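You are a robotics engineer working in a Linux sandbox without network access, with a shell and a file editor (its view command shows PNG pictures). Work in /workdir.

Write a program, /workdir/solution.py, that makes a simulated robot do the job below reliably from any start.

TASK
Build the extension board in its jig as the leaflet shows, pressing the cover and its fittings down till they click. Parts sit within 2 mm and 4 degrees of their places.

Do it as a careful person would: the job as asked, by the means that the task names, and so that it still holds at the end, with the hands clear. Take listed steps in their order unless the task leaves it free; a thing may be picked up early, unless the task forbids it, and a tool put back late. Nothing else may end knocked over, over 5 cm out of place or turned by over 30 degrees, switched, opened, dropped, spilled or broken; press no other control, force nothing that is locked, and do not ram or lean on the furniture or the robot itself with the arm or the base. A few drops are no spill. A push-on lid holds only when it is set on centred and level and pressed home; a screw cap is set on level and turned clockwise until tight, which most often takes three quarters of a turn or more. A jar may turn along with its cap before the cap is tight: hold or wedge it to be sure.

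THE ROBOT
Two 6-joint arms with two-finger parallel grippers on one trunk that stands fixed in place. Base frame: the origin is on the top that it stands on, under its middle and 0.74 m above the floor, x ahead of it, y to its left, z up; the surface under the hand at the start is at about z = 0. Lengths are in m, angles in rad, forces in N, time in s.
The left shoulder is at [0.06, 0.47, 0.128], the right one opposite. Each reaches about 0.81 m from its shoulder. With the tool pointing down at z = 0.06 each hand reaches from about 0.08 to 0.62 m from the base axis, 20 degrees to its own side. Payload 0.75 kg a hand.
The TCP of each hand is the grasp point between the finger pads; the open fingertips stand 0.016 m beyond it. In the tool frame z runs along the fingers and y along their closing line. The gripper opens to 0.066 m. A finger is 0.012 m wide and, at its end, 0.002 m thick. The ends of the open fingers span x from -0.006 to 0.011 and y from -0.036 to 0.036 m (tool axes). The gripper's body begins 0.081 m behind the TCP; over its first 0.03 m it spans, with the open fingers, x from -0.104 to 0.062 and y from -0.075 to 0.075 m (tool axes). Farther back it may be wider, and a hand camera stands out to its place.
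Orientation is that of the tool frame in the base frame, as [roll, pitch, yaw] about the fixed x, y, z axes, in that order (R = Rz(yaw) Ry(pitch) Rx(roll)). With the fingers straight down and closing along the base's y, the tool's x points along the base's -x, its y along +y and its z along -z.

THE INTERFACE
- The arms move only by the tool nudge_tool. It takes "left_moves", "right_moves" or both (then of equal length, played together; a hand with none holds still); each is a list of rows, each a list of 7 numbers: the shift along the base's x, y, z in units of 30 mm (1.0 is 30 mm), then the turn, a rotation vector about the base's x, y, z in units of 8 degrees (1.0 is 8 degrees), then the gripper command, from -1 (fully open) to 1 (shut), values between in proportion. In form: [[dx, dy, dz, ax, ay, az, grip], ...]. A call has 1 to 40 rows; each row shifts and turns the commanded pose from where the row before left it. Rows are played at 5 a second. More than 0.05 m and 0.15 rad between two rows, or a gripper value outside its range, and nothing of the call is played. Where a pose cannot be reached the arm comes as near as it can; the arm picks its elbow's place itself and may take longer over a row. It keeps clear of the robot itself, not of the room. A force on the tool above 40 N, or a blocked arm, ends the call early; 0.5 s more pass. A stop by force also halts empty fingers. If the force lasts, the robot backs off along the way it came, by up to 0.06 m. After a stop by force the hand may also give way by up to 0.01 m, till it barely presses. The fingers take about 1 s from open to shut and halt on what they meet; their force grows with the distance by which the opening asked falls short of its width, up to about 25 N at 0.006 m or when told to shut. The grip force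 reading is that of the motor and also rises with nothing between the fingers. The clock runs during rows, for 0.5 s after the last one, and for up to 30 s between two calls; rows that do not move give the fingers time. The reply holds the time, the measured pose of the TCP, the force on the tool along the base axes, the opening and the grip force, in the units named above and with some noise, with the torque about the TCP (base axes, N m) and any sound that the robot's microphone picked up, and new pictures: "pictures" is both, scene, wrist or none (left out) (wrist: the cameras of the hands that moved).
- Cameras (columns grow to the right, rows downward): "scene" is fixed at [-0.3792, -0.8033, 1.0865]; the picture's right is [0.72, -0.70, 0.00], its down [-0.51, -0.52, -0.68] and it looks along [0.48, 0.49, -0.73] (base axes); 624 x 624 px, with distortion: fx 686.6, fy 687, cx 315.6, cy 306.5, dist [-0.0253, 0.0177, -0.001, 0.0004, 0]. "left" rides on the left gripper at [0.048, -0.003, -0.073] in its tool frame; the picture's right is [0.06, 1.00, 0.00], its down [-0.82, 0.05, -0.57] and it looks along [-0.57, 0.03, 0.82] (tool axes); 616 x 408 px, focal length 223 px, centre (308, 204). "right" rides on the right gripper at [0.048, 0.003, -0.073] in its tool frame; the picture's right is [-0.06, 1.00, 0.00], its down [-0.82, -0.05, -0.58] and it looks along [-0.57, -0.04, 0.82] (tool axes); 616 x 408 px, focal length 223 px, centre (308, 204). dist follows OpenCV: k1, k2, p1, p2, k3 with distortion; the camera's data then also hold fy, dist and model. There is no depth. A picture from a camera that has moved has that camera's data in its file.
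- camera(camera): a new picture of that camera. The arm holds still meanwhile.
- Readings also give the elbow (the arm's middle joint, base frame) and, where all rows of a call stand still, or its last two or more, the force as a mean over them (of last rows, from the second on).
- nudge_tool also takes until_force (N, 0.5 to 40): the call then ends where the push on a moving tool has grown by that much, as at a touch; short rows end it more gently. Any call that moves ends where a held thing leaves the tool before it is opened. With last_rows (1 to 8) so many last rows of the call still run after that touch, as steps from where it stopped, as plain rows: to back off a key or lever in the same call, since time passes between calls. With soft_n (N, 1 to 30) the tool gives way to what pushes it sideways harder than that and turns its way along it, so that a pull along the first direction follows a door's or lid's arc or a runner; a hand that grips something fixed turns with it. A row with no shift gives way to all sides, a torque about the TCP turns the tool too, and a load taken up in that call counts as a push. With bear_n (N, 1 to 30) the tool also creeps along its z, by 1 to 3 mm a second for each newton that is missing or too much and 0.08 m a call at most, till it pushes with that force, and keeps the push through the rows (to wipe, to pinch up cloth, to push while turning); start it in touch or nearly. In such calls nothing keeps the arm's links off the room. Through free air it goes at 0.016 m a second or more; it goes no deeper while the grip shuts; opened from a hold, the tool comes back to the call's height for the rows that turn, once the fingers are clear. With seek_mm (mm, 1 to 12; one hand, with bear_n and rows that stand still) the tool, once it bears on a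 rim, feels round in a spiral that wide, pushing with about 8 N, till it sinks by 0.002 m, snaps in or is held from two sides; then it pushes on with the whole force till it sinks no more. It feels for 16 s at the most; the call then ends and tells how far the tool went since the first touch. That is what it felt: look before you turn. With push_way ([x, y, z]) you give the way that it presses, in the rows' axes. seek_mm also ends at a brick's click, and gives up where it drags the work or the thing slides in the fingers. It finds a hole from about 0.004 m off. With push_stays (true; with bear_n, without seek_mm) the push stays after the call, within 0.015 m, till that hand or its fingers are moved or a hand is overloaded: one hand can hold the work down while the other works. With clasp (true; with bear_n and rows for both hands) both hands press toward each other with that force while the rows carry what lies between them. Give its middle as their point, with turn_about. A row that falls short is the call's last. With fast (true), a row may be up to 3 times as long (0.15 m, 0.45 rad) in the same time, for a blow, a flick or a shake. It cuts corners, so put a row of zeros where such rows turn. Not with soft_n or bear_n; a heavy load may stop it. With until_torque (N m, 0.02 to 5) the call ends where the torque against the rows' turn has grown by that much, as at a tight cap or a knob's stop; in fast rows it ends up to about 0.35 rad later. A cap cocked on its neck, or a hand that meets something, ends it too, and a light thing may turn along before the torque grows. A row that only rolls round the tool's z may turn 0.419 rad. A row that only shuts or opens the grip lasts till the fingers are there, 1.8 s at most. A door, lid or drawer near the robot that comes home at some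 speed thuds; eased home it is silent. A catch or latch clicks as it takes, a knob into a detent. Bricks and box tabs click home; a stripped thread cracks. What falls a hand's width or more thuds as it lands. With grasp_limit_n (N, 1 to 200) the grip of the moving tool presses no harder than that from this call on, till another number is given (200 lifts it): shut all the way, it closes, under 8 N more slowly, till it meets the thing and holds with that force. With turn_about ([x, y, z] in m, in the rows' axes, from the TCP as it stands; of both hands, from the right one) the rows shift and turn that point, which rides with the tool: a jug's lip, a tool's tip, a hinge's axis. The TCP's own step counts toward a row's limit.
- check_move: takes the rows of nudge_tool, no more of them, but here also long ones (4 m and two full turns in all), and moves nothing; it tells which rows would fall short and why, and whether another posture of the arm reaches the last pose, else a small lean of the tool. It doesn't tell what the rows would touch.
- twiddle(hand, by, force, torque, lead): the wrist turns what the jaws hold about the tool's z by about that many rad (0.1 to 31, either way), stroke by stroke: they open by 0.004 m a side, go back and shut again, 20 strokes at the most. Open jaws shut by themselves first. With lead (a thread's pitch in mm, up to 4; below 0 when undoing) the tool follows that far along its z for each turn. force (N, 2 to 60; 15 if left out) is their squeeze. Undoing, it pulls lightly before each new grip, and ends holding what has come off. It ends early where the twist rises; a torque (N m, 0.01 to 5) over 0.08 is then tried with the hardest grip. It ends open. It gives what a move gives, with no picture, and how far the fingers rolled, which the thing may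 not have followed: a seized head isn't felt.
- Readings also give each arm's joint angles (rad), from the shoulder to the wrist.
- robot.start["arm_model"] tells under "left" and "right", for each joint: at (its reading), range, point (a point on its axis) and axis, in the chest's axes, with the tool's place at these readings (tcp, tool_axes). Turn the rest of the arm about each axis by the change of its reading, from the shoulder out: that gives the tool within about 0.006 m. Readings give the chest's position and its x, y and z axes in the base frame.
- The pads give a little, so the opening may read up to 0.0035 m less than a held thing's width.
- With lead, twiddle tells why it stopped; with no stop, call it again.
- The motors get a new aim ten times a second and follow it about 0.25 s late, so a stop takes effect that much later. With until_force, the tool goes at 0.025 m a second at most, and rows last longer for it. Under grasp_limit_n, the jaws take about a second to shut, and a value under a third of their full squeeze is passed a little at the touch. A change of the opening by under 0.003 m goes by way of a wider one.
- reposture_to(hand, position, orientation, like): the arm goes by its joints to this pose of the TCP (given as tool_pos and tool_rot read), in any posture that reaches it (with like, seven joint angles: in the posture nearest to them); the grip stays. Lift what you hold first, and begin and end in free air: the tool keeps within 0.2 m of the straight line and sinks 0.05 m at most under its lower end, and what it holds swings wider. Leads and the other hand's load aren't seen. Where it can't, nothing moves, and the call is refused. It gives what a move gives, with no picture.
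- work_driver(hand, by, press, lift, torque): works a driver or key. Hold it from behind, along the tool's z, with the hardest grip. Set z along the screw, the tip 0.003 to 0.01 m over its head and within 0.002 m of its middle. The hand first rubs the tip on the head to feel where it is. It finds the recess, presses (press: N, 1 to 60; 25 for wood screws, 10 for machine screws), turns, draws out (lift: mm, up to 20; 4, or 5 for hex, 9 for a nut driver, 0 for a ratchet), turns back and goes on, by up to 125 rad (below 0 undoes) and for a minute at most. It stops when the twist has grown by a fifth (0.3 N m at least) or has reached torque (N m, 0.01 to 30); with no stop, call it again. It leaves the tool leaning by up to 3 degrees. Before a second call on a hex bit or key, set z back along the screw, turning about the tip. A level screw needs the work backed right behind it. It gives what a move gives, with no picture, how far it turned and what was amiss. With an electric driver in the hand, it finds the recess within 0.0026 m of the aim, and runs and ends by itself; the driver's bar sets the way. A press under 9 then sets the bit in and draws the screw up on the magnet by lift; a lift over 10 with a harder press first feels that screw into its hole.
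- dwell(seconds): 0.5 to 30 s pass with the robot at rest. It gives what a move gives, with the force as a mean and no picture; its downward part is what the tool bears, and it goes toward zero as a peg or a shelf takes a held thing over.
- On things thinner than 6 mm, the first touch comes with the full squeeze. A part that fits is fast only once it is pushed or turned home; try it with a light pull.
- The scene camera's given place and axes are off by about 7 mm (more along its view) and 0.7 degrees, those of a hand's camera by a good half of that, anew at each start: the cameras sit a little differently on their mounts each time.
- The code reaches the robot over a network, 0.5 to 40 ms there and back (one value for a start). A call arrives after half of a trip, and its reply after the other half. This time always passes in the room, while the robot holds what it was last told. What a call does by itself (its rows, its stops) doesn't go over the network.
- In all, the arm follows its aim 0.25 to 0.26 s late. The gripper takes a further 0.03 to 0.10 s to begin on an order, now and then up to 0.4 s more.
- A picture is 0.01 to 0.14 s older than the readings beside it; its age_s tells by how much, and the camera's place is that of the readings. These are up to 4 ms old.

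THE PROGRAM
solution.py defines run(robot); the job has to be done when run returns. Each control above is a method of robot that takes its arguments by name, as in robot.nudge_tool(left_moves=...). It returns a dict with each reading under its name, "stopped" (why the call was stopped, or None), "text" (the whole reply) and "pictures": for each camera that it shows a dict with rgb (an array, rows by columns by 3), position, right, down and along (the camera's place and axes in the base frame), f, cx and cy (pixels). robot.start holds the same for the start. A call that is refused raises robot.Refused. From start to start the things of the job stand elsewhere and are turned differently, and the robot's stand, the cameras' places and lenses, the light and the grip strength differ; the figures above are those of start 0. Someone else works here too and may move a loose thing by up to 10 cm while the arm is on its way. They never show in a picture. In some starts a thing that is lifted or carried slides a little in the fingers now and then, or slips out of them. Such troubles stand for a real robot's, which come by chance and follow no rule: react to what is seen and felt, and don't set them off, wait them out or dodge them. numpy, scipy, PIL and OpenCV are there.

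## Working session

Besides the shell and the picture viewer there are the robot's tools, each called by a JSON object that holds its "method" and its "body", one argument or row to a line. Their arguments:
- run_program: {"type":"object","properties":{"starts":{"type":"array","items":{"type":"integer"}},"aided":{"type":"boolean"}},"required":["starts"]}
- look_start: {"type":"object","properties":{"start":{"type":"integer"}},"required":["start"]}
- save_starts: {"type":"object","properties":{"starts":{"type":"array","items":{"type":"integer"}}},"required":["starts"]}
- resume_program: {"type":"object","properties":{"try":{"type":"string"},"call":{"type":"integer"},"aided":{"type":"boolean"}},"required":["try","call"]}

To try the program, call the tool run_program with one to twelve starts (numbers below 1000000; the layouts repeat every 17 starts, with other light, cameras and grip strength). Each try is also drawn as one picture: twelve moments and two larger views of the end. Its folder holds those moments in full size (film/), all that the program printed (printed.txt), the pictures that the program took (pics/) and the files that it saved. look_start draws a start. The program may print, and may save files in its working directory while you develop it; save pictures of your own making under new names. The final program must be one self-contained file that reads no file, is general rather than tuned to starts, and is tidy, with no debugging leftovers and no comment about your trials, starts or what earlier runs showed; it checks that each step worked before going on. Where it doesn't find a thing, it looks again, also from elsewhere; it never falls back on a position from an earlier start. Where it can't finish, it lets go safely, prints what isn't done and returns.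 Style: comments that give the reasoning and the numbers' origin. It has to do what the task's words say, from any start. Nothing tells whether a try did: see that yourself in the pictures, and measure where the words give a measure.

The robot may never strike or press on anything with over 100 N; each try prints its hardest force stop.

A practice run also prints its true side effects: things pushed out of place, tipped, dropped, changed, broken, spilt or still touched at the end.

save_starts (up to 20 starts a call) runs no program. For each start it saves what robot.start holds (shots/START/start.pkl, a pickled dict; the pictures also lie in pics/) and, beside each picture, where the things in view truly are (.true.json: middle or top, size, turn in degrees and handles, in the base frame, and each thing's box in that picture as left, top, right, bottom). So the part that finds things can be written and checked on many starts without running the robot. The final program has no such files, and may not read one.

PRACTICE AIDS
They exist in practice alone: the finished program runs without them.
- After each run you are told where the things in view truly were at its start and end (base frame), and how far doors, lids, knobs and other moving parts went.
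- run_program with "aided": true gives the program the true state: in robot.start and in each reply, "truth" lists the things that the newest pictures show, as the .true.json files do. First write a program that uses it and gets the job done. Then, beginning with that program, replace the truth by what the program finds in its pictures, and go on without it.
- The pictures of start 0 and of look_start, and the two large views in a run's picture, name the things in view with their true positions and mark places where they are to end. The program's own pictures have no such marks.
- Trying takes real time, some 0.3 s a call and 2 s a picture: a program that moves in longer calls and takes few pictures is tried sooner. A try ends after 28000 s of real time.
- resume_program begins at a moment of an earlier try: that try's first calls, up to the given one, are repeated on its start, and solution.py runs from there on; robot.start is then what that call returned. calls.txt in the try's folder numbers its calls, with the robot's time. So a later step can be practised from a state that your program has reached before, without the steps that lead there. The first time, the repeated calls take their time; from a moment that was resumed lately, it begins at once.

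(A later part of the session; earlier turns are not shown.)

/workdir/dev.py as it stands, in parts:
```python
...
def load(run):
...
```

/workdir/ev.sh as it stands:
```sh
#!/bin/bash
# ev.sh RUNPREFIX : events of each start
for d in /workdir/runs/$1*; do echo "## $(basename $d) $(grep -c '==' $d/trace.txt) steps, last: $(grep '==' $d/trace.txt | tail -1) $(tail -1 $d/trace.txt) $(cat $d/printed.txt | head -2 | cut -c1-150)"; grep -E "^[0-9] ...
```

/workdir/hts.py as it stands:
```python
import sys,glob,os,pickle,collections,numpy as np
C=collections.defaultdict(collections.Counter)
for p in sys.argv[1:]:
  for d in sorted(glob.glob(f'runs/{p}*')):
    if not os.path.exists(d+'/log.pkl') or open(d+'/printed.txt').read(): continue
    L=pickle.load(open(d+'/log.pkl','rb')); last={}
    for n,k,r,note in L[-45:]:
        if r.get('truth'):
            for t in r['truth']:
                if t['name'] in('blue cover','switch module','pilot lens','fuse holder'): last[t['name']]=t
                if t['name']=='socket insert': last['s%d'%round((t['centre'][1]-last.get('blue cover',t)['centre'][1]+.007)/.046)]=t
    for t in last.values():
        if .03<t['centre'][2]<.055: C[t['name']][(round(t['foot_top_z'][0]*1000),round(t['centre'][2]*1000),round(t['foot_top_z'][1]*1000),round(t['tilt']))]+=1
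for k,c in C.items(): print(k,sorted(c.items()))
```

{"method": "run_program", "body": {
  "starts": [137,138,139,140,142,144,145,146,147,148],
  "aided": true
}}

```text
start 137: the program ran to its end; ended at 860 s after 347 calls; force stops 0; side effects: none; picture: runs/057_start137/film.png
truly, at the start (base frame, m): white lower shell middle [0.228, 0.229, 0.011], turned -116.0 degrees; red contact strip middle [0.316, -0.316, 0.017], turned -89.0 degrees; green contact strip middle [0.393, -0.354, 0.012], turned 93.0 degrees; black contact strip middle [0.497, -0.498, 0.012], turned 150.0 degrees; terminal block middle [0.292, 0.477, 0.01], turned 24.0 degrees; blue cover middle [0.392, -0.065, 0.014], turned -92.0 degrees; socket insert middle [0.131, -0.222, 0.01], turned -117.0 degrees; socket insert middle [0.451, -0.305, 0.01], turned -19.0 degrees; socket insert middle [0.565, -0.265, 0.01], turned 15.0 degrees; socket insert middle [0.517, -0.398, 0.01], turned -16.0 degrees; switch module middle [0.484, 0.473, 0.011], turned -37.0 degrees; fuse holder middle [0.361, 0.17, 0.011], turned 16.0 degrees; pilot lens middle [0.484, 0.428, 0.01], turned -2.0 degrees; leaflet middle [0.569, 0.009, 0.133], turned -92.0 degrees; strip stand middle [0.316, -0.316, 0.006], turned -89.0 degrees; small parts stand middle [0.405, 0.345, 0.007], turned -90.0 degrees
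truly, at the end (base frame, m): white lower shell middle [0.3, -0.024, 0.021], turned -90.0 degrees; blue cover middle [0.3, -0.025, 0.036], turned -90.0 degrees; socket insert middle [0.3, -0.124, 0.049], turned -90.0 degrees; socket insert middle [0.3, -0.078, 0.049], turned -90.0 degrees; socket insert middle [0.3, 0.014, 0.049], turned -90.0 degrees; socket insert middle [0.3, -0.032, 0.049], turned -90.0 degrees; switch module middle [0.301, 0.054, 0.052], turned -90.0 degrees; fuse holder middle [0.287, 0.084, 0.052], turned -21.0 degrees; pilot lens middle [0.314, 0.084, 0.051], turned -58.0 degrees; strip stand middle [0.314, -0.316, 0.006], turned -89.0 degrees; small parts stand middle [0.405, 0.345, 0.007], turned -90.0 degrees

start 138: the program ran to its end; ended at 1039 s after 409 calls; force stops 0; side effects: none; picture: runs/057_start138/film.png
truly, at the start (base frame, m): white lower shell middle [0.222, 0.299, 0.011], turned -101.0 degrees; red contact strip middle [0.371, -0.49, 0.012], turned -21.0 degrees; green contact strip middle [0.363, -0.275, 0.017], turned -90.0 degrees; black contact strip middle [0.085, -0.266, 0.012], turned 75.0 degrees; terminal block middle [0.201, 0.082, 0.01], turned 115.0 degrees; blue cover middle [0.435, -0.025, 0.014], turned -96.0 degrees; socket insert middle [0.094, -0.072, 0.01], turned 169.0 degrees; socket insert middle [0.425, -0.224, 0.01], turned 89.0 degrees; socket insert middle [0.61, -0.306, 0.01], turned 98.0 degrees; socket insert middle [0.555, -0.24, 0.01], turned -107.0 degrees; switch module middle [0.512, 0.389, 0.011], turned 26.0 degrees; fuse holder middle [0.365, 0.176, 0.011], turned 136.0 degrees; pilot lens middle [0.343, 0.264, 0.01], turned 51.0 degrees; strip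 stand middle [0.33, -0.275, 0.006], turned -90.0 degrees; small parts stand middle [0.405, 0.395, 0.007], turned -90.0 degrees; leaflet middle [0.617, 0.042, 0.133], turned -89.0 degrees
truly, at the end (base frame, m): white lower shell middle [0.3, 0.027, 0.021], turned -90.0 degrees; blue cover middle [0.3, 0.026, 0.036], turned -90.0 degrees; socket insert middle [0.3, 0.019, 0.049], turned -91.0 degrees; socket insert middle [0.3, -0.073, 0.049], turned -90.0 degrees; socket insert middle [0.3, 0.065, 0.049], turned -90.0 degrees; socket insert middle [0.3, -0.027, 0.049], turned -90.0 degrees; switch module middle [0.301, 0.105, 0.05], turned -90.0 degrees; fuse holder middle [0.287, 0.135, 0.052], turned 116.0 degrees; pilot lens middle [0.314, 0.135, 0.051], turned 140.0 degrees; small parts stand middle [0.405, 0.395, 0.007], turned -90.0 degrees; strip stand middle [0.328, -0.275, 0.006], turned -90.0 degrees

start 139: the program ran to its end; ended at 856 s after 357 calls; force stops 0; side effects: none; picture: runs/057_start139/film.png
truly, at the start (base frame, m): white lower shell middle [0.333, 0.354, 0.011], turned -88.0 degrees; red contact strip middle [0.33, -0.275, 0.017], turned -90.0 degrees; green contact strip middle [0.363, -0.275, 0.017], turned -90.0 degrees; black contact strip middle [0.129, -0.244, 0.012], turned 106.0 degrees; terminal block middle [0.127, 0.169, 0.01], turned 163.0 degrees; blue cover middle [0.411, -0.019, 0.014], turned 96.0 degrees; socket insert middle [0.588, -0.245, 0.01], turned -81.0 degrees; socket insert middle [0.323, -0.439, 0.01], turned 41.0 degrees; socket insert middle [0.361, -0.522, 0.01], turned 166.0 degrees; socket insert middle [0.583, -0.335, 0.01], turned 47.0 degrees; switch module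 middle [0.401, 0.23, 0.011], turned 166.0 degrees; fuse holder middle [0.173, 0.264, 0.011], turned -30.0 degrees; pilot lens middle [0.408, 0.328, 0.01], turned 3.0 degrees; strip stand middle [0.33, -0.275, 0.006], turned -90.0 degrees; leaflet middle [0.621, 0.138, 0.133], turned -90.0 degrees; small parts stand middle [0.405, 0.395, 0.007], turned -90.0 degrees
truly, at the end (base frame, m): white lower shell middle [0.3, 0.027, 0.021], turned -90.0 degrees; blue cover middle [0.3, 0.025, 0.036], turned -90.0 degrees; socket insert middle [0.3, 0.064, 0.049], turned -90.0 degrees; socket insert middle [0.3, -0.028, 0.049], turned -90.0 degrees; socket insert middle [0.3, -0.074, 0.049], turned -90.0 degrees; socket insert middle [0.3, 0.018, 0.049], turned -90.0 degrees; switch module middle [0.301, 0.105, 0.05], turned -90.0 degrees; fuse holder middle [0.287, 0.135, 0.052], turned 2.0 degrees; pilot lens middle [0.314, 0.134, 0.051], turned 150.0 degrees; strip stand middle [0.328, -0.275, 0.006], turned -90.0 degrees

start 140: the program ran to its end; ended at 1039 s after 412 calls; force stops 0; side effects: none; picture: runs/057_start140/film.png
truly, at the start (base frame, m): white lower shell middle [0.155, 0.265, 0.011], turned -115.0 degrees; red contact strip middle [0.168, -0.335, 0.012], turned -130.0 degrees; green contact strip middle [0.303, -0.547, 0.012], turned -174.0 degrees; black contact strip middle [0.473, -0.174, 0.012], turned 98.0 degrees; terminal block middle [0.288, 0.138, 0.01], turned 164.0 degrees; blue cover middle [0.407, -0.067, 0.014], turned -92.0 degrees; socket insert middle [0.178, -0.13, 0.01], turned 94.0 degrees; socket insert middle [0.521, -0.36, 0.01], turned 37.0 degrees; socket insert middle [0.471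, -0.579, 0.01], turned -73.0 degrees; socket insert middle [0.601, -0.423, 0.01], turned -172.0 degrees; switch module middle [0.477, 0.328, 0.011], turned -57.0 degrees; fuse holder middle [0.337, 0.172, 0.011], turned 70.0 degrees; pilot lens middle [0.237, -0.012, 0.01], turned 112.0 degrees; strip stand middle [0.33, -0.375, 0.006], turned -90.0 degrees; leaflet middle [0.613, -0.038, 0.133], turned -92.0 degrees; small parts stand middle [0.405, 0.295, 0.007], turned -90.0 degrees
truly, at the end (base frame, m): white lower shell middle [0.3, -0.073, 0.021], turned -90.0 degrees; blue cover middle [0.3, -0.074, 0.036], turned -90.0 degrees; socket insert middle [0.3, -0.127, 0.049], turned -90.0 degrees; socket insert middle [0.3, -0.081, 0.049], turned -90.0 degrees; socket insert middle [0.3, -0.173, 0.049], turned -90.0 degrees; socket insert middle [0.3, -0.035, 0.049], turned -90.0 degrees; switch module middle [0.301, 0.005, 0.05], turned -90.0 degrees; fuse holder middle [0.287, 0.035, 0.052], turned 142.0 degrees; pilot lens middle [0.314, 0.035, 0.051], turned 161.0 degrees; strip stand middle [0.33, -0.375, 0.006], turned -90.0 degrees; small parts stand middle [0.405, 0.295, 0.007], turned -90.0 degrees

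start 142: the program ran to its end; ended at 850 s after 358 calls; force stops 0; side effects: none; picture: runs/057_start142/film.png
truly, at the start (base frame, m): white lower shell middle [0.332, 0.338, 0.011], turned -91.0 degrees; red contact strip middle [0.355, -0.279, 0.017], turned -95.0 degrees; green contact strip middle [0.119, -0.193, 0.012], turned 57.0 degrees; black contact strip middle [0.322, -0.276, 0.017], turned -95.0 degrees; terminal block middle [0.299, 0.513, 0.01], turned -97.0 degrees; blue cover middle [0.401, 0.027, 0.014], turned -89.0 degrees; socket insert middle [0.112, -0.022, 0.01], turned -98.0 degrees; socket insert middle [0.27, -0.466, 0.01], turned -129.0 degrees; socket insert middle [0.458, -0.297, 0.01], turned 32.0 degrees; socket insert middle [0.549, -0.304, 0.01], turned 90.0 degrees; switch module middle [0.404, 0.311, 0.011], turned -89.0 degrees; fuse holder middle [0.397, 0.237, 0.011], turned 52.0 degrees; pilot lens middle [0.118, 0.178, 0.01], turned -113.0 degrees; leaflet middle [0.586, 0.007, 0.133], turned -96.0 degrees; strip stand middle [0.355, -0.279, 0.006], turned -95.0 degrees; small parts stand middle [0.405, 0.395, 0.007], turned -90.0 degrees
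truly, at the end (base frame, m): white lower shell middle [0.3, 0.027, 0.021], turned -90.0 degrees; blue cover middle [0.3, 0.026, 0.036], turned -90.0 degrees; socket insert middle [0.3, 0.065, 0.049], turned -90.0 degrees; socket insert middle [0.3, -0.027, 0.049], turned -90.0 degrees; socket insert middle [0.3, 0.019, 0.049], turned -90.0 degrees; socket insert middle [0.3, -0.073, 0.049], turned -90.0 degrees; switch module middle [0.3, 0.105, 0.051], turned -90.0 degrees; fuse holder middle [0.286, 0.135, 0.052], turned -43.0 degrees; pilot lens middle [0.313, 0.135, 0.051], turned 27.0 degrees; strip stand middle [0.354, -0.279, 0.006], turned -95.0 degrees

start 144: the program ran to its end; ended at 882 s after 374 calls; force stops 0; side effects: none; picture: runs/057_start144/film.png
truly, at the start (base frame, m): white lower shell middle [0.306, 0.23, 0.011], turned 179.0 degrees; red contact strip middle [0.48, -0.431, 0.012], turned 91.0 degrees; green contact strip middle [0.404, -0.262, 0.017], turned -107.0 degrees; black contact strip middle [0.341, -0.243, 0.017], turned -107.0 degrees; terminal block middle [0.217, 0.093, 0.01], turned 30.0 degrees; blue cover middle [0.431, 0.009, 0.014], turned -77.0 degrees; socket insert middle [0.211, -0.203, 0.01], turned -65.0 degrees; socket insert middle [0.519, -0.273, 0.01], turned 114.0 degrees; socket insert middle [0.557, -0.367, 0.01], turned 20.0 degrees; socket insert middle [0.385, -0.408, 0.01], turned 90.0 degrees; switch module middle [0.262, 0.309, 0.011], turned -108.0 degrees; fuse holder middle [0.346, 0.433, 0.011], turned 167.0 degrees; pilot lens middle [0.539, 0.363, 0.01], turned -148.0 degrees; strip stand middle [0.373, -0.252, 0.006], turned -107.0 degrees; leaflet middle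 [0.622, 0.022, 0.133], turned -90.0 degrees; small parts stand middle [0.405, 0.395, 0.007], turned -90.0 degrees
truly, at the end (base frame, m): white lower shell middle [0.3, 0.027, 0.021], turned -90.0 degrees; blue cover middle [0.3, 0.026, 0.036], turned -90.0 degrees; socket insert middle [0.3, -0.027, 0.049], turned -90.0 degrees; socket insert middle [0.3, 0.019, 0.049], turned -90.0 degrees; socket insert middle [0.301, 0.065, 0.049], turned -90.0 degrees; socket insert middle [0.3, -0.073, 0.049], turned -90.0 degrees; switch module middle [0.301, 0.105, 0.05], turned -90.0 degrees; fuse holder middle [0.287, 0.135, 0.052], turned 144.0 degrees; pilot lens middle [0.314, 0.135, 0.051], turned 61.0 degrees; small parts stand middle [0.405, 0.395, 0.007], turned -90.0 degrees; strip stand middle [0.371, -0.252, 0.006], turned -107.0 degrees

start 145: the program ran to its end; ended at 991 s after 289 calls; force stops 1, the hardest at 40 N; side effects: none; picture: runs/057_start145/film.png
truly, at the start (base frame, m): white lower shell middle [0.222, 0.357, 0.011], turned 83.0 degrees; red contact strip middle [0.454, -0.388, 0.012], turned -66.0 degrees; green contact strip middle [0.044, -0.313, 0.012], turned -110.0 degrees; black contact strip middle [0.2, -0.279, 0.017], turned -89.0 degrees; terminal block middle [0.112, 0.066, 0.01], turned -21.0 degrees; blue cover middle [0.325, 0.022, 0.014], turned 93.0 degrees; socket insert middle [0.104, -0.024, 0.01], turned 165.0 degrees; socket insert middle [0.42, -0.245, 0.01], turned 159.0 degrees; socket insert middle [0.364, -0.378, 0.01], turned 78.0 degrees; socket insert middle [0.207, -0.445, 0.01], turned 154.0 degrees; switch module middle [0.352, 0.284, 0.011], turned 169.0 degrees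; fuse holder middle [0.313, 0.184, 0.011], turned -114.0 degrees; pilot lens middle [0.425, 0.266, 0.01], turned -70.0 degrees; leaflet middle [0.499, 0.025, 0.133], turned -90.0 degrees; strip stand middle [0.233, -0.278, 0.006], turned -89.0 degrees; small parts stand middle [0.305, 0.395, 0.007], turned -90.0 degrees
truly, at the end (base frame, m): white lower shell middle [0.199, 0.027, 0.021], turned -90.0 degrees; blue cover middle [0.199, 0.025, 0.036], turned -90.0 degrees; socket insert middle [0.2, 0.064, 0.049], turned -90.0 degrees; socket insert middle [0.199, 0.018, 0.049], turned -90.0 degrees; socket insert middle [0.199, -0.028, 0.049], turned -90.0 degrees; switch module middle [0.352, 0.284, 0.011], turned 169.0 degrees; fuse holder middle [0.313, 0.184, 0.011], turned -114.0 degrees; pilot lens middle [0.425, 0.266, 0.01], turned -70.0 degrees; small parts stand middle [0.305, 0.395, 0.007], turned -90.0 degrees; strip stand middle [0.232, -0.278, 0.006], turned -89.0 degrees
Stopped because the socket cannot be taken where it lies. Not built in: socket, switch, pilot lens, fuse holder

start 146: the program ran to its end; ended at 912 s after 369 calls; force stops 0; side effects: none; picture: runs/057_start146/film.png
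truly, at the start (base frame, m): white lower shell middle [0.29, 0.367, 0.011], turned -66.0 degrees; red contact strip middle [0.336, -0.256, 0.017], turned -86.0 degrees; green contact strip middle [0.62, -0.306, 0.012], turned 35.0 degrees; black contact strip middle [0.303, -0.258, 0.017], turned -86.0 degrees; terminal block middle [0.426, 0.292, 0.01], turned 8.0 degrees; blue cover middle [0.398, 0.006, 0.014], turned -93.0 degrees; socket insert middle [0.112, -0.317, 0.01], turned 99.0 degrees; socket insert middle [0.111, -0.073, 0.01], turned 115.0 degrees; socket insert middle [0.445, -0.359, 0.01], turned -94.0 degrees; socket insert middle [0.359, -0.436, 0.01], turned 163.0 degrees; switch module middle [0.389, 0.172, 0.011], turned -150.0 degrees; fuse holder middle [0.471, 0.306, 0.011], turned 42.0 degrees; pilot lens middle [0.561, 0.452, 0.01], turned -117.0 degrees; strip stand middle [0.336, -0.256, 0.006], turned -86.0 degrees; leaflet middle [0.61, 0.077, 0.133], turned -88.0 degrees; small parts stand middle [0.405, 0.395, 0.007], turned -90.0 degrees
truly, at the end (base frame, m): white lower shell middle [0.3, 0.027, 0.021], turned -90.0 degrees; blue cover middle [0.3, 0.025, 0.036], turned -90.0 degrees; socket insert middle [0.3, -0.028, 0.049], turned -90.0 degrees; socket insert middle [0.3, 0.018, 0.049], turned -90.0 degrees; socket insert middle [0.299, -0.074, 0.049], turned -90.0 degrees; socket insert middle [0.3, 0.064, 0.049], turned -90.0 degrees; switch module middle [0.301, 0.105, 0.05], turned -90.0 degrees; fuse holder middle [0.287, 0.135, 0.052], turned 158.0 degrees; pilot lens middle [0.314, 0.134, 0.051], turned 168.0 degrees; strip stand middle [0.333, -0.256, 0.006], turned -86.0 degrees

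start 147: the program ran to its end; ended at 1402 s after 345 calls; force stops 0; side effects: none; picture: runs/057_start147/film.png
truly, at the start (base frame, m): white lower shell middle [0.191, 0.308, 0.011], turned 78.0 degrees; red contact strip middle [0.118, -0.22, 0.012], turned -116.0 degrees; green contact strip middle [0.473, -0.145, 0.012], turned -86.0 degrees; black contact strip middle [0.43, -0.346, 0.012], turned 110.0 degrees; terminal block middle [0.383, 0.266, 0.01], turned 173.0 degrees; blue cover middle [0.405, 0.053, 0.014], turned -92.0 degrees; socket insert middle [0.208, -0.005, 0.01], turned -99.0 degrees; socket insert middle [0.207, -0.2, 0.01], turned 84.0 degrees; socket insert middle [0.327, -0.511, 0.01], turned 96.0 degrees; socket insert middle [0.524, -0.363, 0.01], turned -90.0 degrees; switch module middle [0.137, 0.038, 0.011], turned 108.0 degrees; fuse holder middle [0.397, 0.468, 0.011], turned 28.0 degrees; pilot lens middle [0.48, 0.124, 0.01], turned 8.0 degrees; strip stand middle [0.33, -0.325, 0.006], turned -90.0 degrees; small parts stand middle [0.405, 0.345, 0.007], turned -90.0 degrees; leaflet middle [0.614, -0.067, 0.133], turned -88.0 degrees
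truly, at the end (base frame, m): white lower shell middle [0.331, 0.195, 0.011], turned -174.0 degrees; red contact strip middle [0.298, 0.208, 0.016], turned -174.0 degrees; green contact strip middle [0.3, 0.193, 0.016], turned 6.0 degrees; black contact strip middle [0.302, 0.177, 0.016], turned -174.0 degrees; terminal block middle [0.421, 0.205, 0.014], turned 6.0 degrees; blue cover middle [0.329, 0.195, 0.026], turned -174.0 degrees; socket insert middle [0.208, -0.005, 0.01], turned -99.0 degrees; socket insert middle [0.207, -0.2, 0.01], turned 84.0 degrees; socket insert middle [0.327, -0.511, 0.01], turned 96.0 degrees; socket insert middle [0.524, -0.363, 0.01], turned -90.0 degrees; switch module middle [0.137, 0.038, 0.011], turned 108.0 degrees; fuse holder middle [0.397, 0.468, 0.011], turned 28.0 degrees; pilot lens middle [0.48, 0.124, 0.01], turned 8.0 degrees; strip stand middle [0.33, -0.325, 0.006], turned -90.0 degrees; small parts stand middle [0.405, 0.345, 0.007], turned -90.0 degrees; white tray middle [0.235, 0.87, 0.013], turned -90.0 degrees
Stopped because the terminal block cannot be found. Not built in: terminal block, cover, socket, socket, socket, socket, switch, pilot lens, fuse holder

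start 148: the program ran to its end; ended at 770 s after 328 calls; force stops 0; side effects: none; picture: runs/057_start148/film.png
truly, at the start (base frame, m): white lower shell middle [0.185, 0.228, 0.011], turned 122.0 degrees; red contact strip middle [0.609, -0.439, 0.012], turned -72.0 degrees; green contact strip middle [0.363, -0.375, 0.017], turned -90.0 degrees; black contact strip middle [0.132, -0.231, 0.012], turned 21.0 degrees; terminal block middle [0.374, 0.387, 0.01], turned -129.0 degrees; blue cover middle [0.396, -0.059, 0.014], turned -85.0 degrees; socket insert middle [0.426, -0.277, 0.01], turned -109.0 degrees; socket insert middle [0.487, -0.374, 0.01], turned -105.0 degrees; socket insert middle [0.5, -0.502, 0.01], turned -115.0 degrees; socket insert middle [0.31, -0.535, 0.01], turned 19.0 degrees; switch module middle [0.472, 0.144, 0.011], turned -135.0 degrees; fuse holder middle [0.417, 0.101, 0.011], turned -105.0 degrees; pilot lens middle [0.374, 0.155, 0.01], turned 171.0 degrees; strip stand middle [0.33, -0.375, 0.006], turned -90.0 degrees; small parts stand middle [0.405, 0.295, 0.007], turned -90.0 degrees; leaflet middle [0.614, -0.08, 0.133], turned -88.0 degrees
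truly, at the end (base frame, m): white lower shell middle [0.301, -0.073, 0.021], turned -90.0 degrees; blue cover middle [0.301, -0.074, 0.036], turned -90.0 degrees; socket insert middle [0.3, -0.173, 0.049], turned -90.0 degrees; socket insert middle [0.3, -0.127, 0.049], turned -90.0 degrees; socket insert middle [0.301, -0.081, 0.049], turned -90.0 degrees; socket insert middle [0.301, -0.035, 0.049], turned -90.0 degrees; switch module middle [0.301, 0.005, 0.05], turned -90.0 degrees; fuse holder middle [0.287, 0.035, 0.052], turned -44.0 degrees; pilot lens middle [0.314, 0.035, 0.051], turned 41.0 degrees; strip stand middle [0.329, -0.375, 0.006], turned -90.0 degrees; small parts stand middle [0.405, 0.295, 0.007], turned -90.0 degrees
```

```bash
cd /workdir && export OMP_NUM_THREADS=1; bash ev.sh 057 9 "adrift\|EV seek\|EV slid\|EV eased\|overlap" | cut -c1-150; python rock.py 057 | head -1; python hts.py 057
```

```text
## 057_start137 15 steps, last: 346 == end 851.70 347 end 76.47 
## 057_start138 16 steps, last: 408 == end 1031.80 409 end 81.56 
160 EV setback cover lift the right arm was stopped in row 6 (right hand): the held thing left the tool; the commanded pose is now the measured one
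## 057_start139 15 steps, last: 356 == end 851.10 357 end 70.96 
## 057_start140 17 steps, last: 411 == end 1031.50 412 end 96.93 
336 EV setback pilot lens press the pilot lens does not click
348 EV setback pilot lens descend the fingers do not get down beside the pilot lens
## 057_start142 15 steps, last: 357 == end 845.20 358 end 68.36 
## 057_start144 15 steps, last: 373 == end 877.70 374 end 72.02 
## 057_start145 22 steps, last: 288 == end 980.60 289 end 244.59 Stopped because the socket cannot be taken where it lies. Not built in: socket, switc
151 lost socket -0.59 1.00 [203.7 -446.4 0.0]
151 EV setback socket hover the socket is not where it was
242 EV setback socket hover the socket cannot be taken where it lies
246 EV setback socket hover the socket cannot be taken where it lies
251 EV setback socket hover the right arm was stopped in row 32 (right hand): the force on the tool passed its limit at 40 N (the readings are from af
257 lost socket 0.41 1.00 [540.8 -161.2 22.3]
257 EV setback socket hover the socket is not where it was
263 lost socket 0.33 1.00 [574.5 -147.7 24.6]
263 EV setback socket hover the socket is not where it was
## 057_start146 15 steps, last: 368 == end 907.20 369 end 68.48 
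## 057_start147 17 steps, last: 344 == end 1382.20 345 end 231.83 Stopped because the terminal block cannot be found. Not built in: terminal block, co
16 lost socket -0.12 1.00 [163.1 194.0 0.0]
16 lost socket -0.10 1.00 [170.7 244.1 0.0]
24 lost socket -0.09 1.00 [226.0 416.4 0.0]
24 lost socket -0.11 1.00 [204.1 389.5 0.0]
161 EV setback cover press something is in the way of the left hand
174 EV setback cover descend the cover has snapped in under the fingers
191 EV setback cover aside something is in the way of the left hand
196 EV setback cover aside something is in the way of the left hand
201 EV setback cover aside something is in the way of the left hand
## 057_start148 15 steps, last: 327 == end 762.00 328 end 65.96 
14 lost socket -0.10 1.00 [244.7 135.8 0.0]
socket 35 rocked 1 openings [(62, 31), (61, 2), (56, 1), (55, 1)]
blue cover [((22, 36, 50, 0), 8)]
socket insert [((39, 49, 58, 0), 32)]
switch module [((39, 50, 62, 0), 6), ((40, 51, 63, 1), 1), ((40, 52, 63, 1), 1)]
fuse holder [((41, 52, 62, 0), 8)]
pilot lens [((41, 51, 62, 0), 8)]
```

```bash
cd /workdir && awk '/== cover/{on=1} on' runs/057_start147/trace.txt | grep -v " reject \| home \|fit \(socket\|leaflet\|pilot\|fuse\|switch\|small\|strip\)" | cut -c1-140 | sed -n '18,75p'
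```

```text
138 plan cover left 0.34 66 [408.6 54.2 0.0] [-4.0 0.0 -26.5 0.0 0.0 0.0] [304.0 -22.8 22.2]
139 reg 0.55 1477 [-0.5 -0.0 -0.2 -0.0 0.1 0.1]
139 board 0.58 836 [-0.5 0.5 0.1 -0.1 -0.0 0.1]
139 fit cover 0 0.87 0.56 755 39.56 [409.4 52.6 0.0]
139 plan cover left -0.66 66 [408.9 54.9 0.0] [-4.0 0.0 -26.5 0.0 0.0 0.0] [304.4 -23.2 22.0]
140 reg 0.47 1468 [0.1 -0.0 0.1 -0.1 0.1 0.1]
140 board 0.44 971 [-0.5 0.4 -0.0 -0.1 0.0 0.1]
140 fit cover 0 0.85 0.45 1002 46.30 [409.2 54.8 0.0]
140 plan cover left -0.66 66 [409.1 54.7 0.0] [-4.0 0.0 -26.5 0.0 0.0 0.0] [304.4 -23.3 22.0]
146 grasp 57.20 [1.2 1.2 2.4 0.1 -0.0 -0.2] [-3.1 -1.7 0.0 0.4 0.0 0.0]
147 hand 0.35 0.35 1280 [-0.0 -0.1 -0.1 -0.0 -0.2 -0.0] [-0.0 -0.1 -0.1 -0.1 -0.2 -0.0] 57.20
147 truth [-3.8 -1.6 0.3 0.2 0.0 0.2]
148 hand 0.31 0.31 1278 [0.0 -0.0 -0.1 -0.1 -0.2 -0.1] [0.0 -0.1 -0.0 -0.0 -0.2 0.0] 57.20
148 truth [-4.0 -1.1 -0.1 -0.3 1.0 0.4]
148 reg 0.00 0 [0.0 0.0 0.0 0.0 0.0 0.0]
149 hand 0.35 0.34 1282 [-0.1 -0.0 -0.0 -0.1 -0.2 -0.0] [-0.1 -0.0 -0.0 -0.2 -0.2 -0.1] 57.20
149 truth [-4.2 -0.9 0.1 0.1 0.0 0.3]
149 reg 0.86 44 [-0.2 -0.2 -0.1 -0.0 0.1 -0.2]
149 board 0.00 0 [-0.5 0.4 0.0 0.0 0.0 0.1]
150 over [-0.3 0.0 13.5 -0.1 0.1 0.0]
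152 in [-0.1 0.9 1.9 -0.1 0.0 -0.1] () [-4.1 -1.1 0.2 0.2 0.0 0.1]
154 reg 0.31 2123 [0.1 0.3 0.2 0.1 -0.3 -0.0]
154 board 0.28 1865 [-0.5 0.9 0.4 -0.0 0.0 -0.1]
154 seat cover 0.39 0.40 1052 [0.3 1.0 1.8] [-0.1 0.3 1.0 -0.1 0.2 -0.2] [-0.2 0.4 1.0 0.2 0.3 -0.2]
154 truth [-3.6 -0.9 0.8 -0.0 0.0 0.3]
161 EV setback cover press something is in the way of the left hand
161 == cover 470.80
163 EV adrift [-2.2 6.6 5.1 2.1 -5.1 -3.3]
164 reg 0.28 662 [0.0 0.1 -0.2 -0.0 -0.1 0.1]
164 fit cover 0 0.68 0.39 667 4.11 [303.8 -24.9 22.2]
165 reg 0.32 1015 [-0.0 0.1 -0.0 -0.0 -0.0 -0.1]
165 board 0.22 382 [-0.7 0.4 -0.2 0.0 0.0 0.1]
165 fit cover 0 0.69 0.46 1272 12.61 [307.7 -20.9 22.0]
165 fit cover 0 0.68 0.46 1276 8.52 [305.6 -22.7 22.0]
165 plan cover right 0.20 66 [304.6 -22.9 23.3] [4.0 0.0 -26.5 -0.0 -0.0 -180.0] [450.0 -300.0 0.0]
167 reg 0.28 872 [-0.1 0.0 -0.1 -0.0 -0.0 -0.0]
167 fit cover 0 0.72 0.42 829 17.97 [304.4 -21.8 22.0]
167 fit cover 0 0.74 0.42 826 6.08 [305.0 -21.7 22.0]
167 plan cover right -0.80 66 [304.9 -22.7 22.7] [4.0 0.0 -26.5 -0.0 -0.0 -180.0] [450.0 -270.0 0.0]
168 reg 0.31 807 [-0.5 0.2 -0.7 0.0 0.0 0.1]
168 board 0.15 546 [-0.5 0.5 0.3 0.0 0.1 0.1]
168 fit cover 0 0.77 0.40 960 10.27 [303.9 -21.4 21.4]
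168 fit cover 0 0.76 0.38 961 3.12 [305.5 -19.8 21.4]
168 plan cover right -0.80 66 [304.8 -23.1 23.0] [4.0 0.0 -26.5 -0.0 -0.0 -180.0] [120.0 -180.0 0.0]
174 grasp 57.20 [0.5 0.3 2.5 -0.0 0.2 0.2] [-3.8 -0.9 -1.0 0.1 0.0 0.1]
174 EV setback cover descend the cover has snapped in under the fingers
174 == cover 491.80
177 reg 0.29 811 [-0.1 -0.0 -0.6 -0.1 0.1 0.0]
177 fit cover 0 0.82 0.41 966 14.31 [304.6 -23.1 21.4]
178 reg 0.34 997 [-0.0 0.2 -0.3 -0.1 -0.1 -0.3]
178 board 0.29 567 [-0.8 0.5 0.6 -0.2 0.0 0.1]
178 fit cover 0 0.72 0.45 1113 21.65 [304.3 -22.8 21.7]
178 fit cover 0 0.72 0.44 1112 7.30 [303.1 -23.1 21.7]
178 plan cover left 0.27 66 [304.5 -23.3 21.9] [4.0 0.0 -26.5 -0.0 -0.0 -180.0] [360.0 240.0 0.0]
180 reg 0.29 944 [-0.4 0.3 -0.2 0.0 0.0 0.1]
180 fit cover 0 0.84 0.44 715 25.52 [305.8 -23.6 21.7]
180 fit cover 0 0.78 0.42 670 4.17 [305.6 -22.7 21.7]
180 plan cover left -0.73 66 [304.7 -22.8 21.8] [4.0 0.0 -26.5 -0.0 -0.0 -180.0] [360.0 210.0 0.0]
```

```bash
cd /workdir && export OMP_NUM_THREADS=1; sed -n '/^154 truth/,/^161 EV/p' runs/057_start147/trace.txt | cut -c1-100; sed -n '/def home_in/,/def lower/p' src/f_arm.py; python - <<'E'
import pickle
L=pickle.load(open('runs/057_start147/log.pkl','rb'))
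for i in list(range(150,164))+list(range(170,176)):
    n,k,r,note=L[i]; h='left' if 'left_moves' in k else 'right'
    print(i,note[1],h[0],r.get('heard'),r[h+'_tool_pos'],r[h+'_finger_gap'],r[h+'_contact_force'],[(t['centre'][2],t['tilt']) for t in r.get('truth') or () if t['name']=='blue cover'])
E
```

```text
154 truth [-3.6 -0.9 0.8 -0.0 0.0 0.3]
156 home [1.8 0.2 7.5] 0.49
157 home [-1.6 -2.1 5.5] 0.37
158 home [-0.0 -1.3 2.5] 0.27
159 home [-0.8 -0.0 -4.1] 0.23
160 home [-0.8 0.5 -4.2] 0.30
161 home [-0.4 1.0 -4.6] 0.36
161 EV setback cover press something is in the way of the left hand
    def home_in(self, goal, tolerance, point=FINGERTIP):
        """Brings `point` of the tool to within `tolerance` mm of the upright line through its place.

        Small corrections are lost in the friction, but a whole approach repeats to 1 mm or better.
        So the aim backs off upward and sideways till every joint has turned round, and comes again.
        """
        q, self.ways = self.joints(goal), DESCENT
        end = forward(self.shoulder, aim_for(q, DESCENT))
        back = 20 * Z + 0.016 * np.cross(end[:3, 3] - self.shoulder, Z)
        excess = []
        for tries in range(9):
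            self.play([inverse(self.shoulder, self.within_reach(pose(share * back) @ end, 603))
                       for share in (1, 1, 0.65, 0.38, 0.18, 0.06, 0)], 1)
            self.learn(q, max(0.7 - 0.15 * tries, 0.4))  # later misses are mostly scatter
            miss = carry(goal, point) - carry(self.tool, point)
            turn = np.linalg.norm(rotvec(goal[:3, :3] @ self.tool[:3, :3].T) * [0.5, 0.5, 1])
            trace('home', miss, turn / DEG)  #dev
            if max(np.hypot(*miss[:2]), abs(miss[2]) - 2, turn / (0.7 * DEG)) < tolerance + 0.07 * tries:
                break
            excess.append(-miss[2])
            if tries > 1 and min(excess[-3:]) > max(2.5, excess[-3] - 2.5):  # too high, and getting no lower
                self.adrift = True
                raise Setback(f"something is in the way of the {self.hand} hand")

    def lower(self, depth, lead=6):
150 insert l None [0.3012, -0.023, 0.0603] 0.0572 [0.1, -2.5, 2.7] [(0.049, 0)]
151 insert l None [0.3018, -0.0233, 0.0546] 0.0572 [-0.5, -1.2, 1.9] [(0.044, 0)]
152 insert l None [0.302, -0.0231, 0.0487] 0.0572 [-1.4, -0.1, 1.6] [(0.038, 0)]
153 open l None [0.3017, -0.0217, 0.0446] 0.066 [0.5, -1.4, 1.8] [(0.037, 0)]
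154 verify l None [0.3022, -0.0211, 0.0815] 0.066 [-0.6, -0.8, -3.9] [(0.037, 0)]
155 press l None [0.3031, -0.022, 0.0841] 0.0 [3.7, -6.9, -1.7] [(0.037, 0)]
156 press l None [0.2997, -0.0089, 0.068] 0.0 [4.4, -10.9, 3.5] [(0.037, 0)]
157 press l None [0.3031, -0.0066, 0.07] 0.0 [3.7, -10.8, 1.1] [(0.037, 0)]
158 press l None [0.3015, -0.0072, 0.073] 0.0 [5.9, -11.4, 0.5] [(0.037, 0)]
159 press l None [0.3022, -0.0084, 0.0796] 0.0 [3.1, -7.4, 1.7] [(0.037, 0)]
160 press l None [0.3022, -0.0089, 0.0797] 0.0 [0.6, -4.2, 2.1] [(0.037, 0)]
161 press l None [0.3018, -0.0093, 0.0801] 0.0 [2.1, -3.7, 2.0] [(0.037, 0)]
162 open l None [0.3018, -0.0092, 0.08] 0.0169 [0.1, -0.7, -0.2] [(0.037, 0)]
163 open l None [0.3026, -0.0091, 0.1001] 0.0169 [-1.0, -0.4, -4.2] [(0.037, 0)]
170 descend r None [0.3042, -0.022, 0.0627] 0.066 [1.2, 1.2, 3.6] [(0.037, 0)]
171 descend r None [0.3039, -0.0221, 0.0552] 0.066 [0.9, 1.5, 2.6] [(0.037, 0)]
172 descend r None [0.3033, -0.0223, 0.0496] 0.066 [1.8, 1.5, 1.9] [(0.037, 0)]
173 descend r None [0.3032, -0.0224, 0.0493] 0.066 [0.7, 1.3, 2.1] [(0.037, 0)]
174 descend r snap [0.3033, -0.023, 0.0467] 0.0572 [3.4, 5.2, 5.1] [(0.036, 0)]
175 open r None [0.3031, -0.0233, 0.0453] 0.066 [0.3, 0.3, 0.5] [(0.036, 0)]
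```

```bash
cd /workdir && sed -n '/^151 lost/,$p' runs/057_start145/trace.txt | grep "socket\|EV" | grep -v " reject \| seat \| in \[" | awk '$1<156 || ($1>232 && $1<259)' | cut -c1-135 | head -60
```

```text
151 lost socket -0.59 1.00 [203.7 -446.4 0.0]
151 EV setback socket hover the socket is not where it was
151 == socket 379.80
240 == socket 559.80
241 fit socket 1 0.76 0.32 162 4.11 [459.1 -178.6 22.9]
241 fit socket 5 0.64 0.31 159 3.96 [469.7 -176.8 19.9]
241 plan socket right 5838.57 47 [459.9 -173.1 22.6] [-0.0 11.2 -27.7 42.9 -42.9 82.4] [420.0 -270.0 0.0]
242 fit socket 1 0.47 0.28 142 7.44 [472.0 -176.6 22.9]
242 EV setback socket hover the socket cannot be taken where it lies
242 == socket 559.80
245 plan socket right 871.04 53 [551.9 -171.6 23.7] [-14.5 0.0 -23.8 0.0 45.0 0.0] [390.0 -300.0 0.0]
246 fit socket 5 0.56 0.30 102 3.05 [573.8 -165.7 19.9]
246 fit socket 5 0.60 0.25 120 5.74 [550.6 -169.0 19.9]
246 EV setback socket hover the socket cannot be taken where it lies
246 == socket 559.80
248 fit socket 1 0.54 0.34 100 3.39 [575.7 -171.3 22.9]
248 new socket 1 0.87 [570.2 -165.0 28.5]
249 plan socket right 162808.75 56 [570.2 -165.0 28.5] [-0.0 11.2 -27.7 42.9 -42.9 82.4] [390.0 -240.0 0.0]
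251 EV setback socket hover the right arm was stopped in row 32 (right hand): the force on the tool passed its limit at 40 N (the readi
251 == socket 559.80
252 EV adrift [-1.2 -3.8 -14.0 -1.5 4.2 -1.7]
254 fit socket 1 0.92 0.27 117 2.90 [549.9 -203.1 22.9]
254 fit socket 1 1.00 0.27 118 2.92 [546.7 -201.2 22.9]
254 plan socket right 5.10 56 [543.6 -204.9 22.8] [-0.0 12.5 -11.0 69.3 69.3 -69.3] [489.4 -271.0 22.9]
255 fit socket 1 0.47 0.24 130 2.70 [543.9 -166.2 22.9]
255 fit socket 1 0.57 0.23 131 2.68 [540.9 -166.6 22.9]
255 plan socket right 39.11 52 [540.8 -161.2 22.3] [-0.0 14.5 -23.8 35.2 35.2 -84.9] [360.0 -270.0 0.0]
257 lost socket 0.41 1.00 [540.8 -161.2 22.3]
257 EV setback socket hover the socket is not where it was
257 == socket 559.80
```

```bash
cd /workdir && ls && wc -l src/*.py && ls runs 2>/dev/null | tail -20
```

```text
__pycache__
b1.py
b2.py
b3.py
b4.py
build.py
bundle.py
c1.py
cl.py
closeset.pkl
cm2.pkl
cm3.pkl
crop.py
cs.py
d1.py
d2.py
d3.py
d4.py
d5.py
data.py
dev.py
e1.py
e28.py
e29.py
e30.py
e31.py
e32.py
e33.py
e34.py
e35.py
e36.py
e40.py
e41.py
e42.py
ed.py
endt.py
ev.sh
f1.py
f2.py
fin.py
g1.py
g2.py
g3.py
g4.py
hr.py
hr2.py
hs.py
hs2.py
hts.py
inject.off
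inject.some
j1.py
j2.py
j3.py
k1.py
k2.py
k3.py
k4.py
kin0.py
l1.py
lay.py
lg.py
lifts.py
m1.py
m2.py
m3.py
mkset.py
mont.py
o0
o0.old
o1
o1.old
old
p1.py
pics
pm.py
q1.py
q2.py
q3.py
q4.py
r_gl.py
r_small.py
r_strip.py
refine.py
restcases.pkl
rock.py
rock2.py
rp.py
rr0.pkl
rr1.pkl
rs.py
rs0.pkl
rs1.pkl
runs
rv.py
rw.py
s1.py
sg.py
sg2.py
sheet2.py
shots
side.py
sideset.pkl
sl.py
sn.py
solution.py
src
st1.py
start0
sw.pkl
sw2.py
sw3.py
sw4.py
sw5.py
sw6.py
t1.py
t2.py
t3.py
tb.py
tb2.py
tb3.py
tl.py
v
vis.py
w1.py
w2.py
x1.py
x10.py
x11.py
x12.py
x13.py
x2.py
x3.py
x4.py
x5.py
x5r.py
x6.py
x6r.py
x7.py
x8.py
x9.py
y1.py
y2.py
y3.py
z1.py
z10.py
z11.py
z12.py
z13.py
z14.py
z15.py
z16.py
z17.py
z18.py
z19.py
z2.py
z20.py
z21.py
z22.py
z23.py
z24.py
z25.py
z26.py
z27.py
z28.py
z29.py
z3.py
z30.py
z31.py
z32.py
z33.py
z34.py
z4.py
z5.py
z6.py
z7.py
z8.py
z9.py
    85 src/a_geom.py
    85 src/b_mesh.py
   201 src/c_models.py
   257 src/d_vision.py
    38 src/e_kinematics.py
   229 src/f_arm.py
    72 src/g_calibration.py
   312 src/h_room.py
   211 src/i_search.py
   359 src/j_lookout.py
   547 src/k_job.py
  2396 total
053_start307
054_start132
054_start133
054_start141
055_start132
055_start133
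055_start141
056_start134
056_start135
056_start141
057_start137
057_start138
057_start139
057_start140
057_start142
057_start144
057_start145
057_start146
057_start147
057_start148
```

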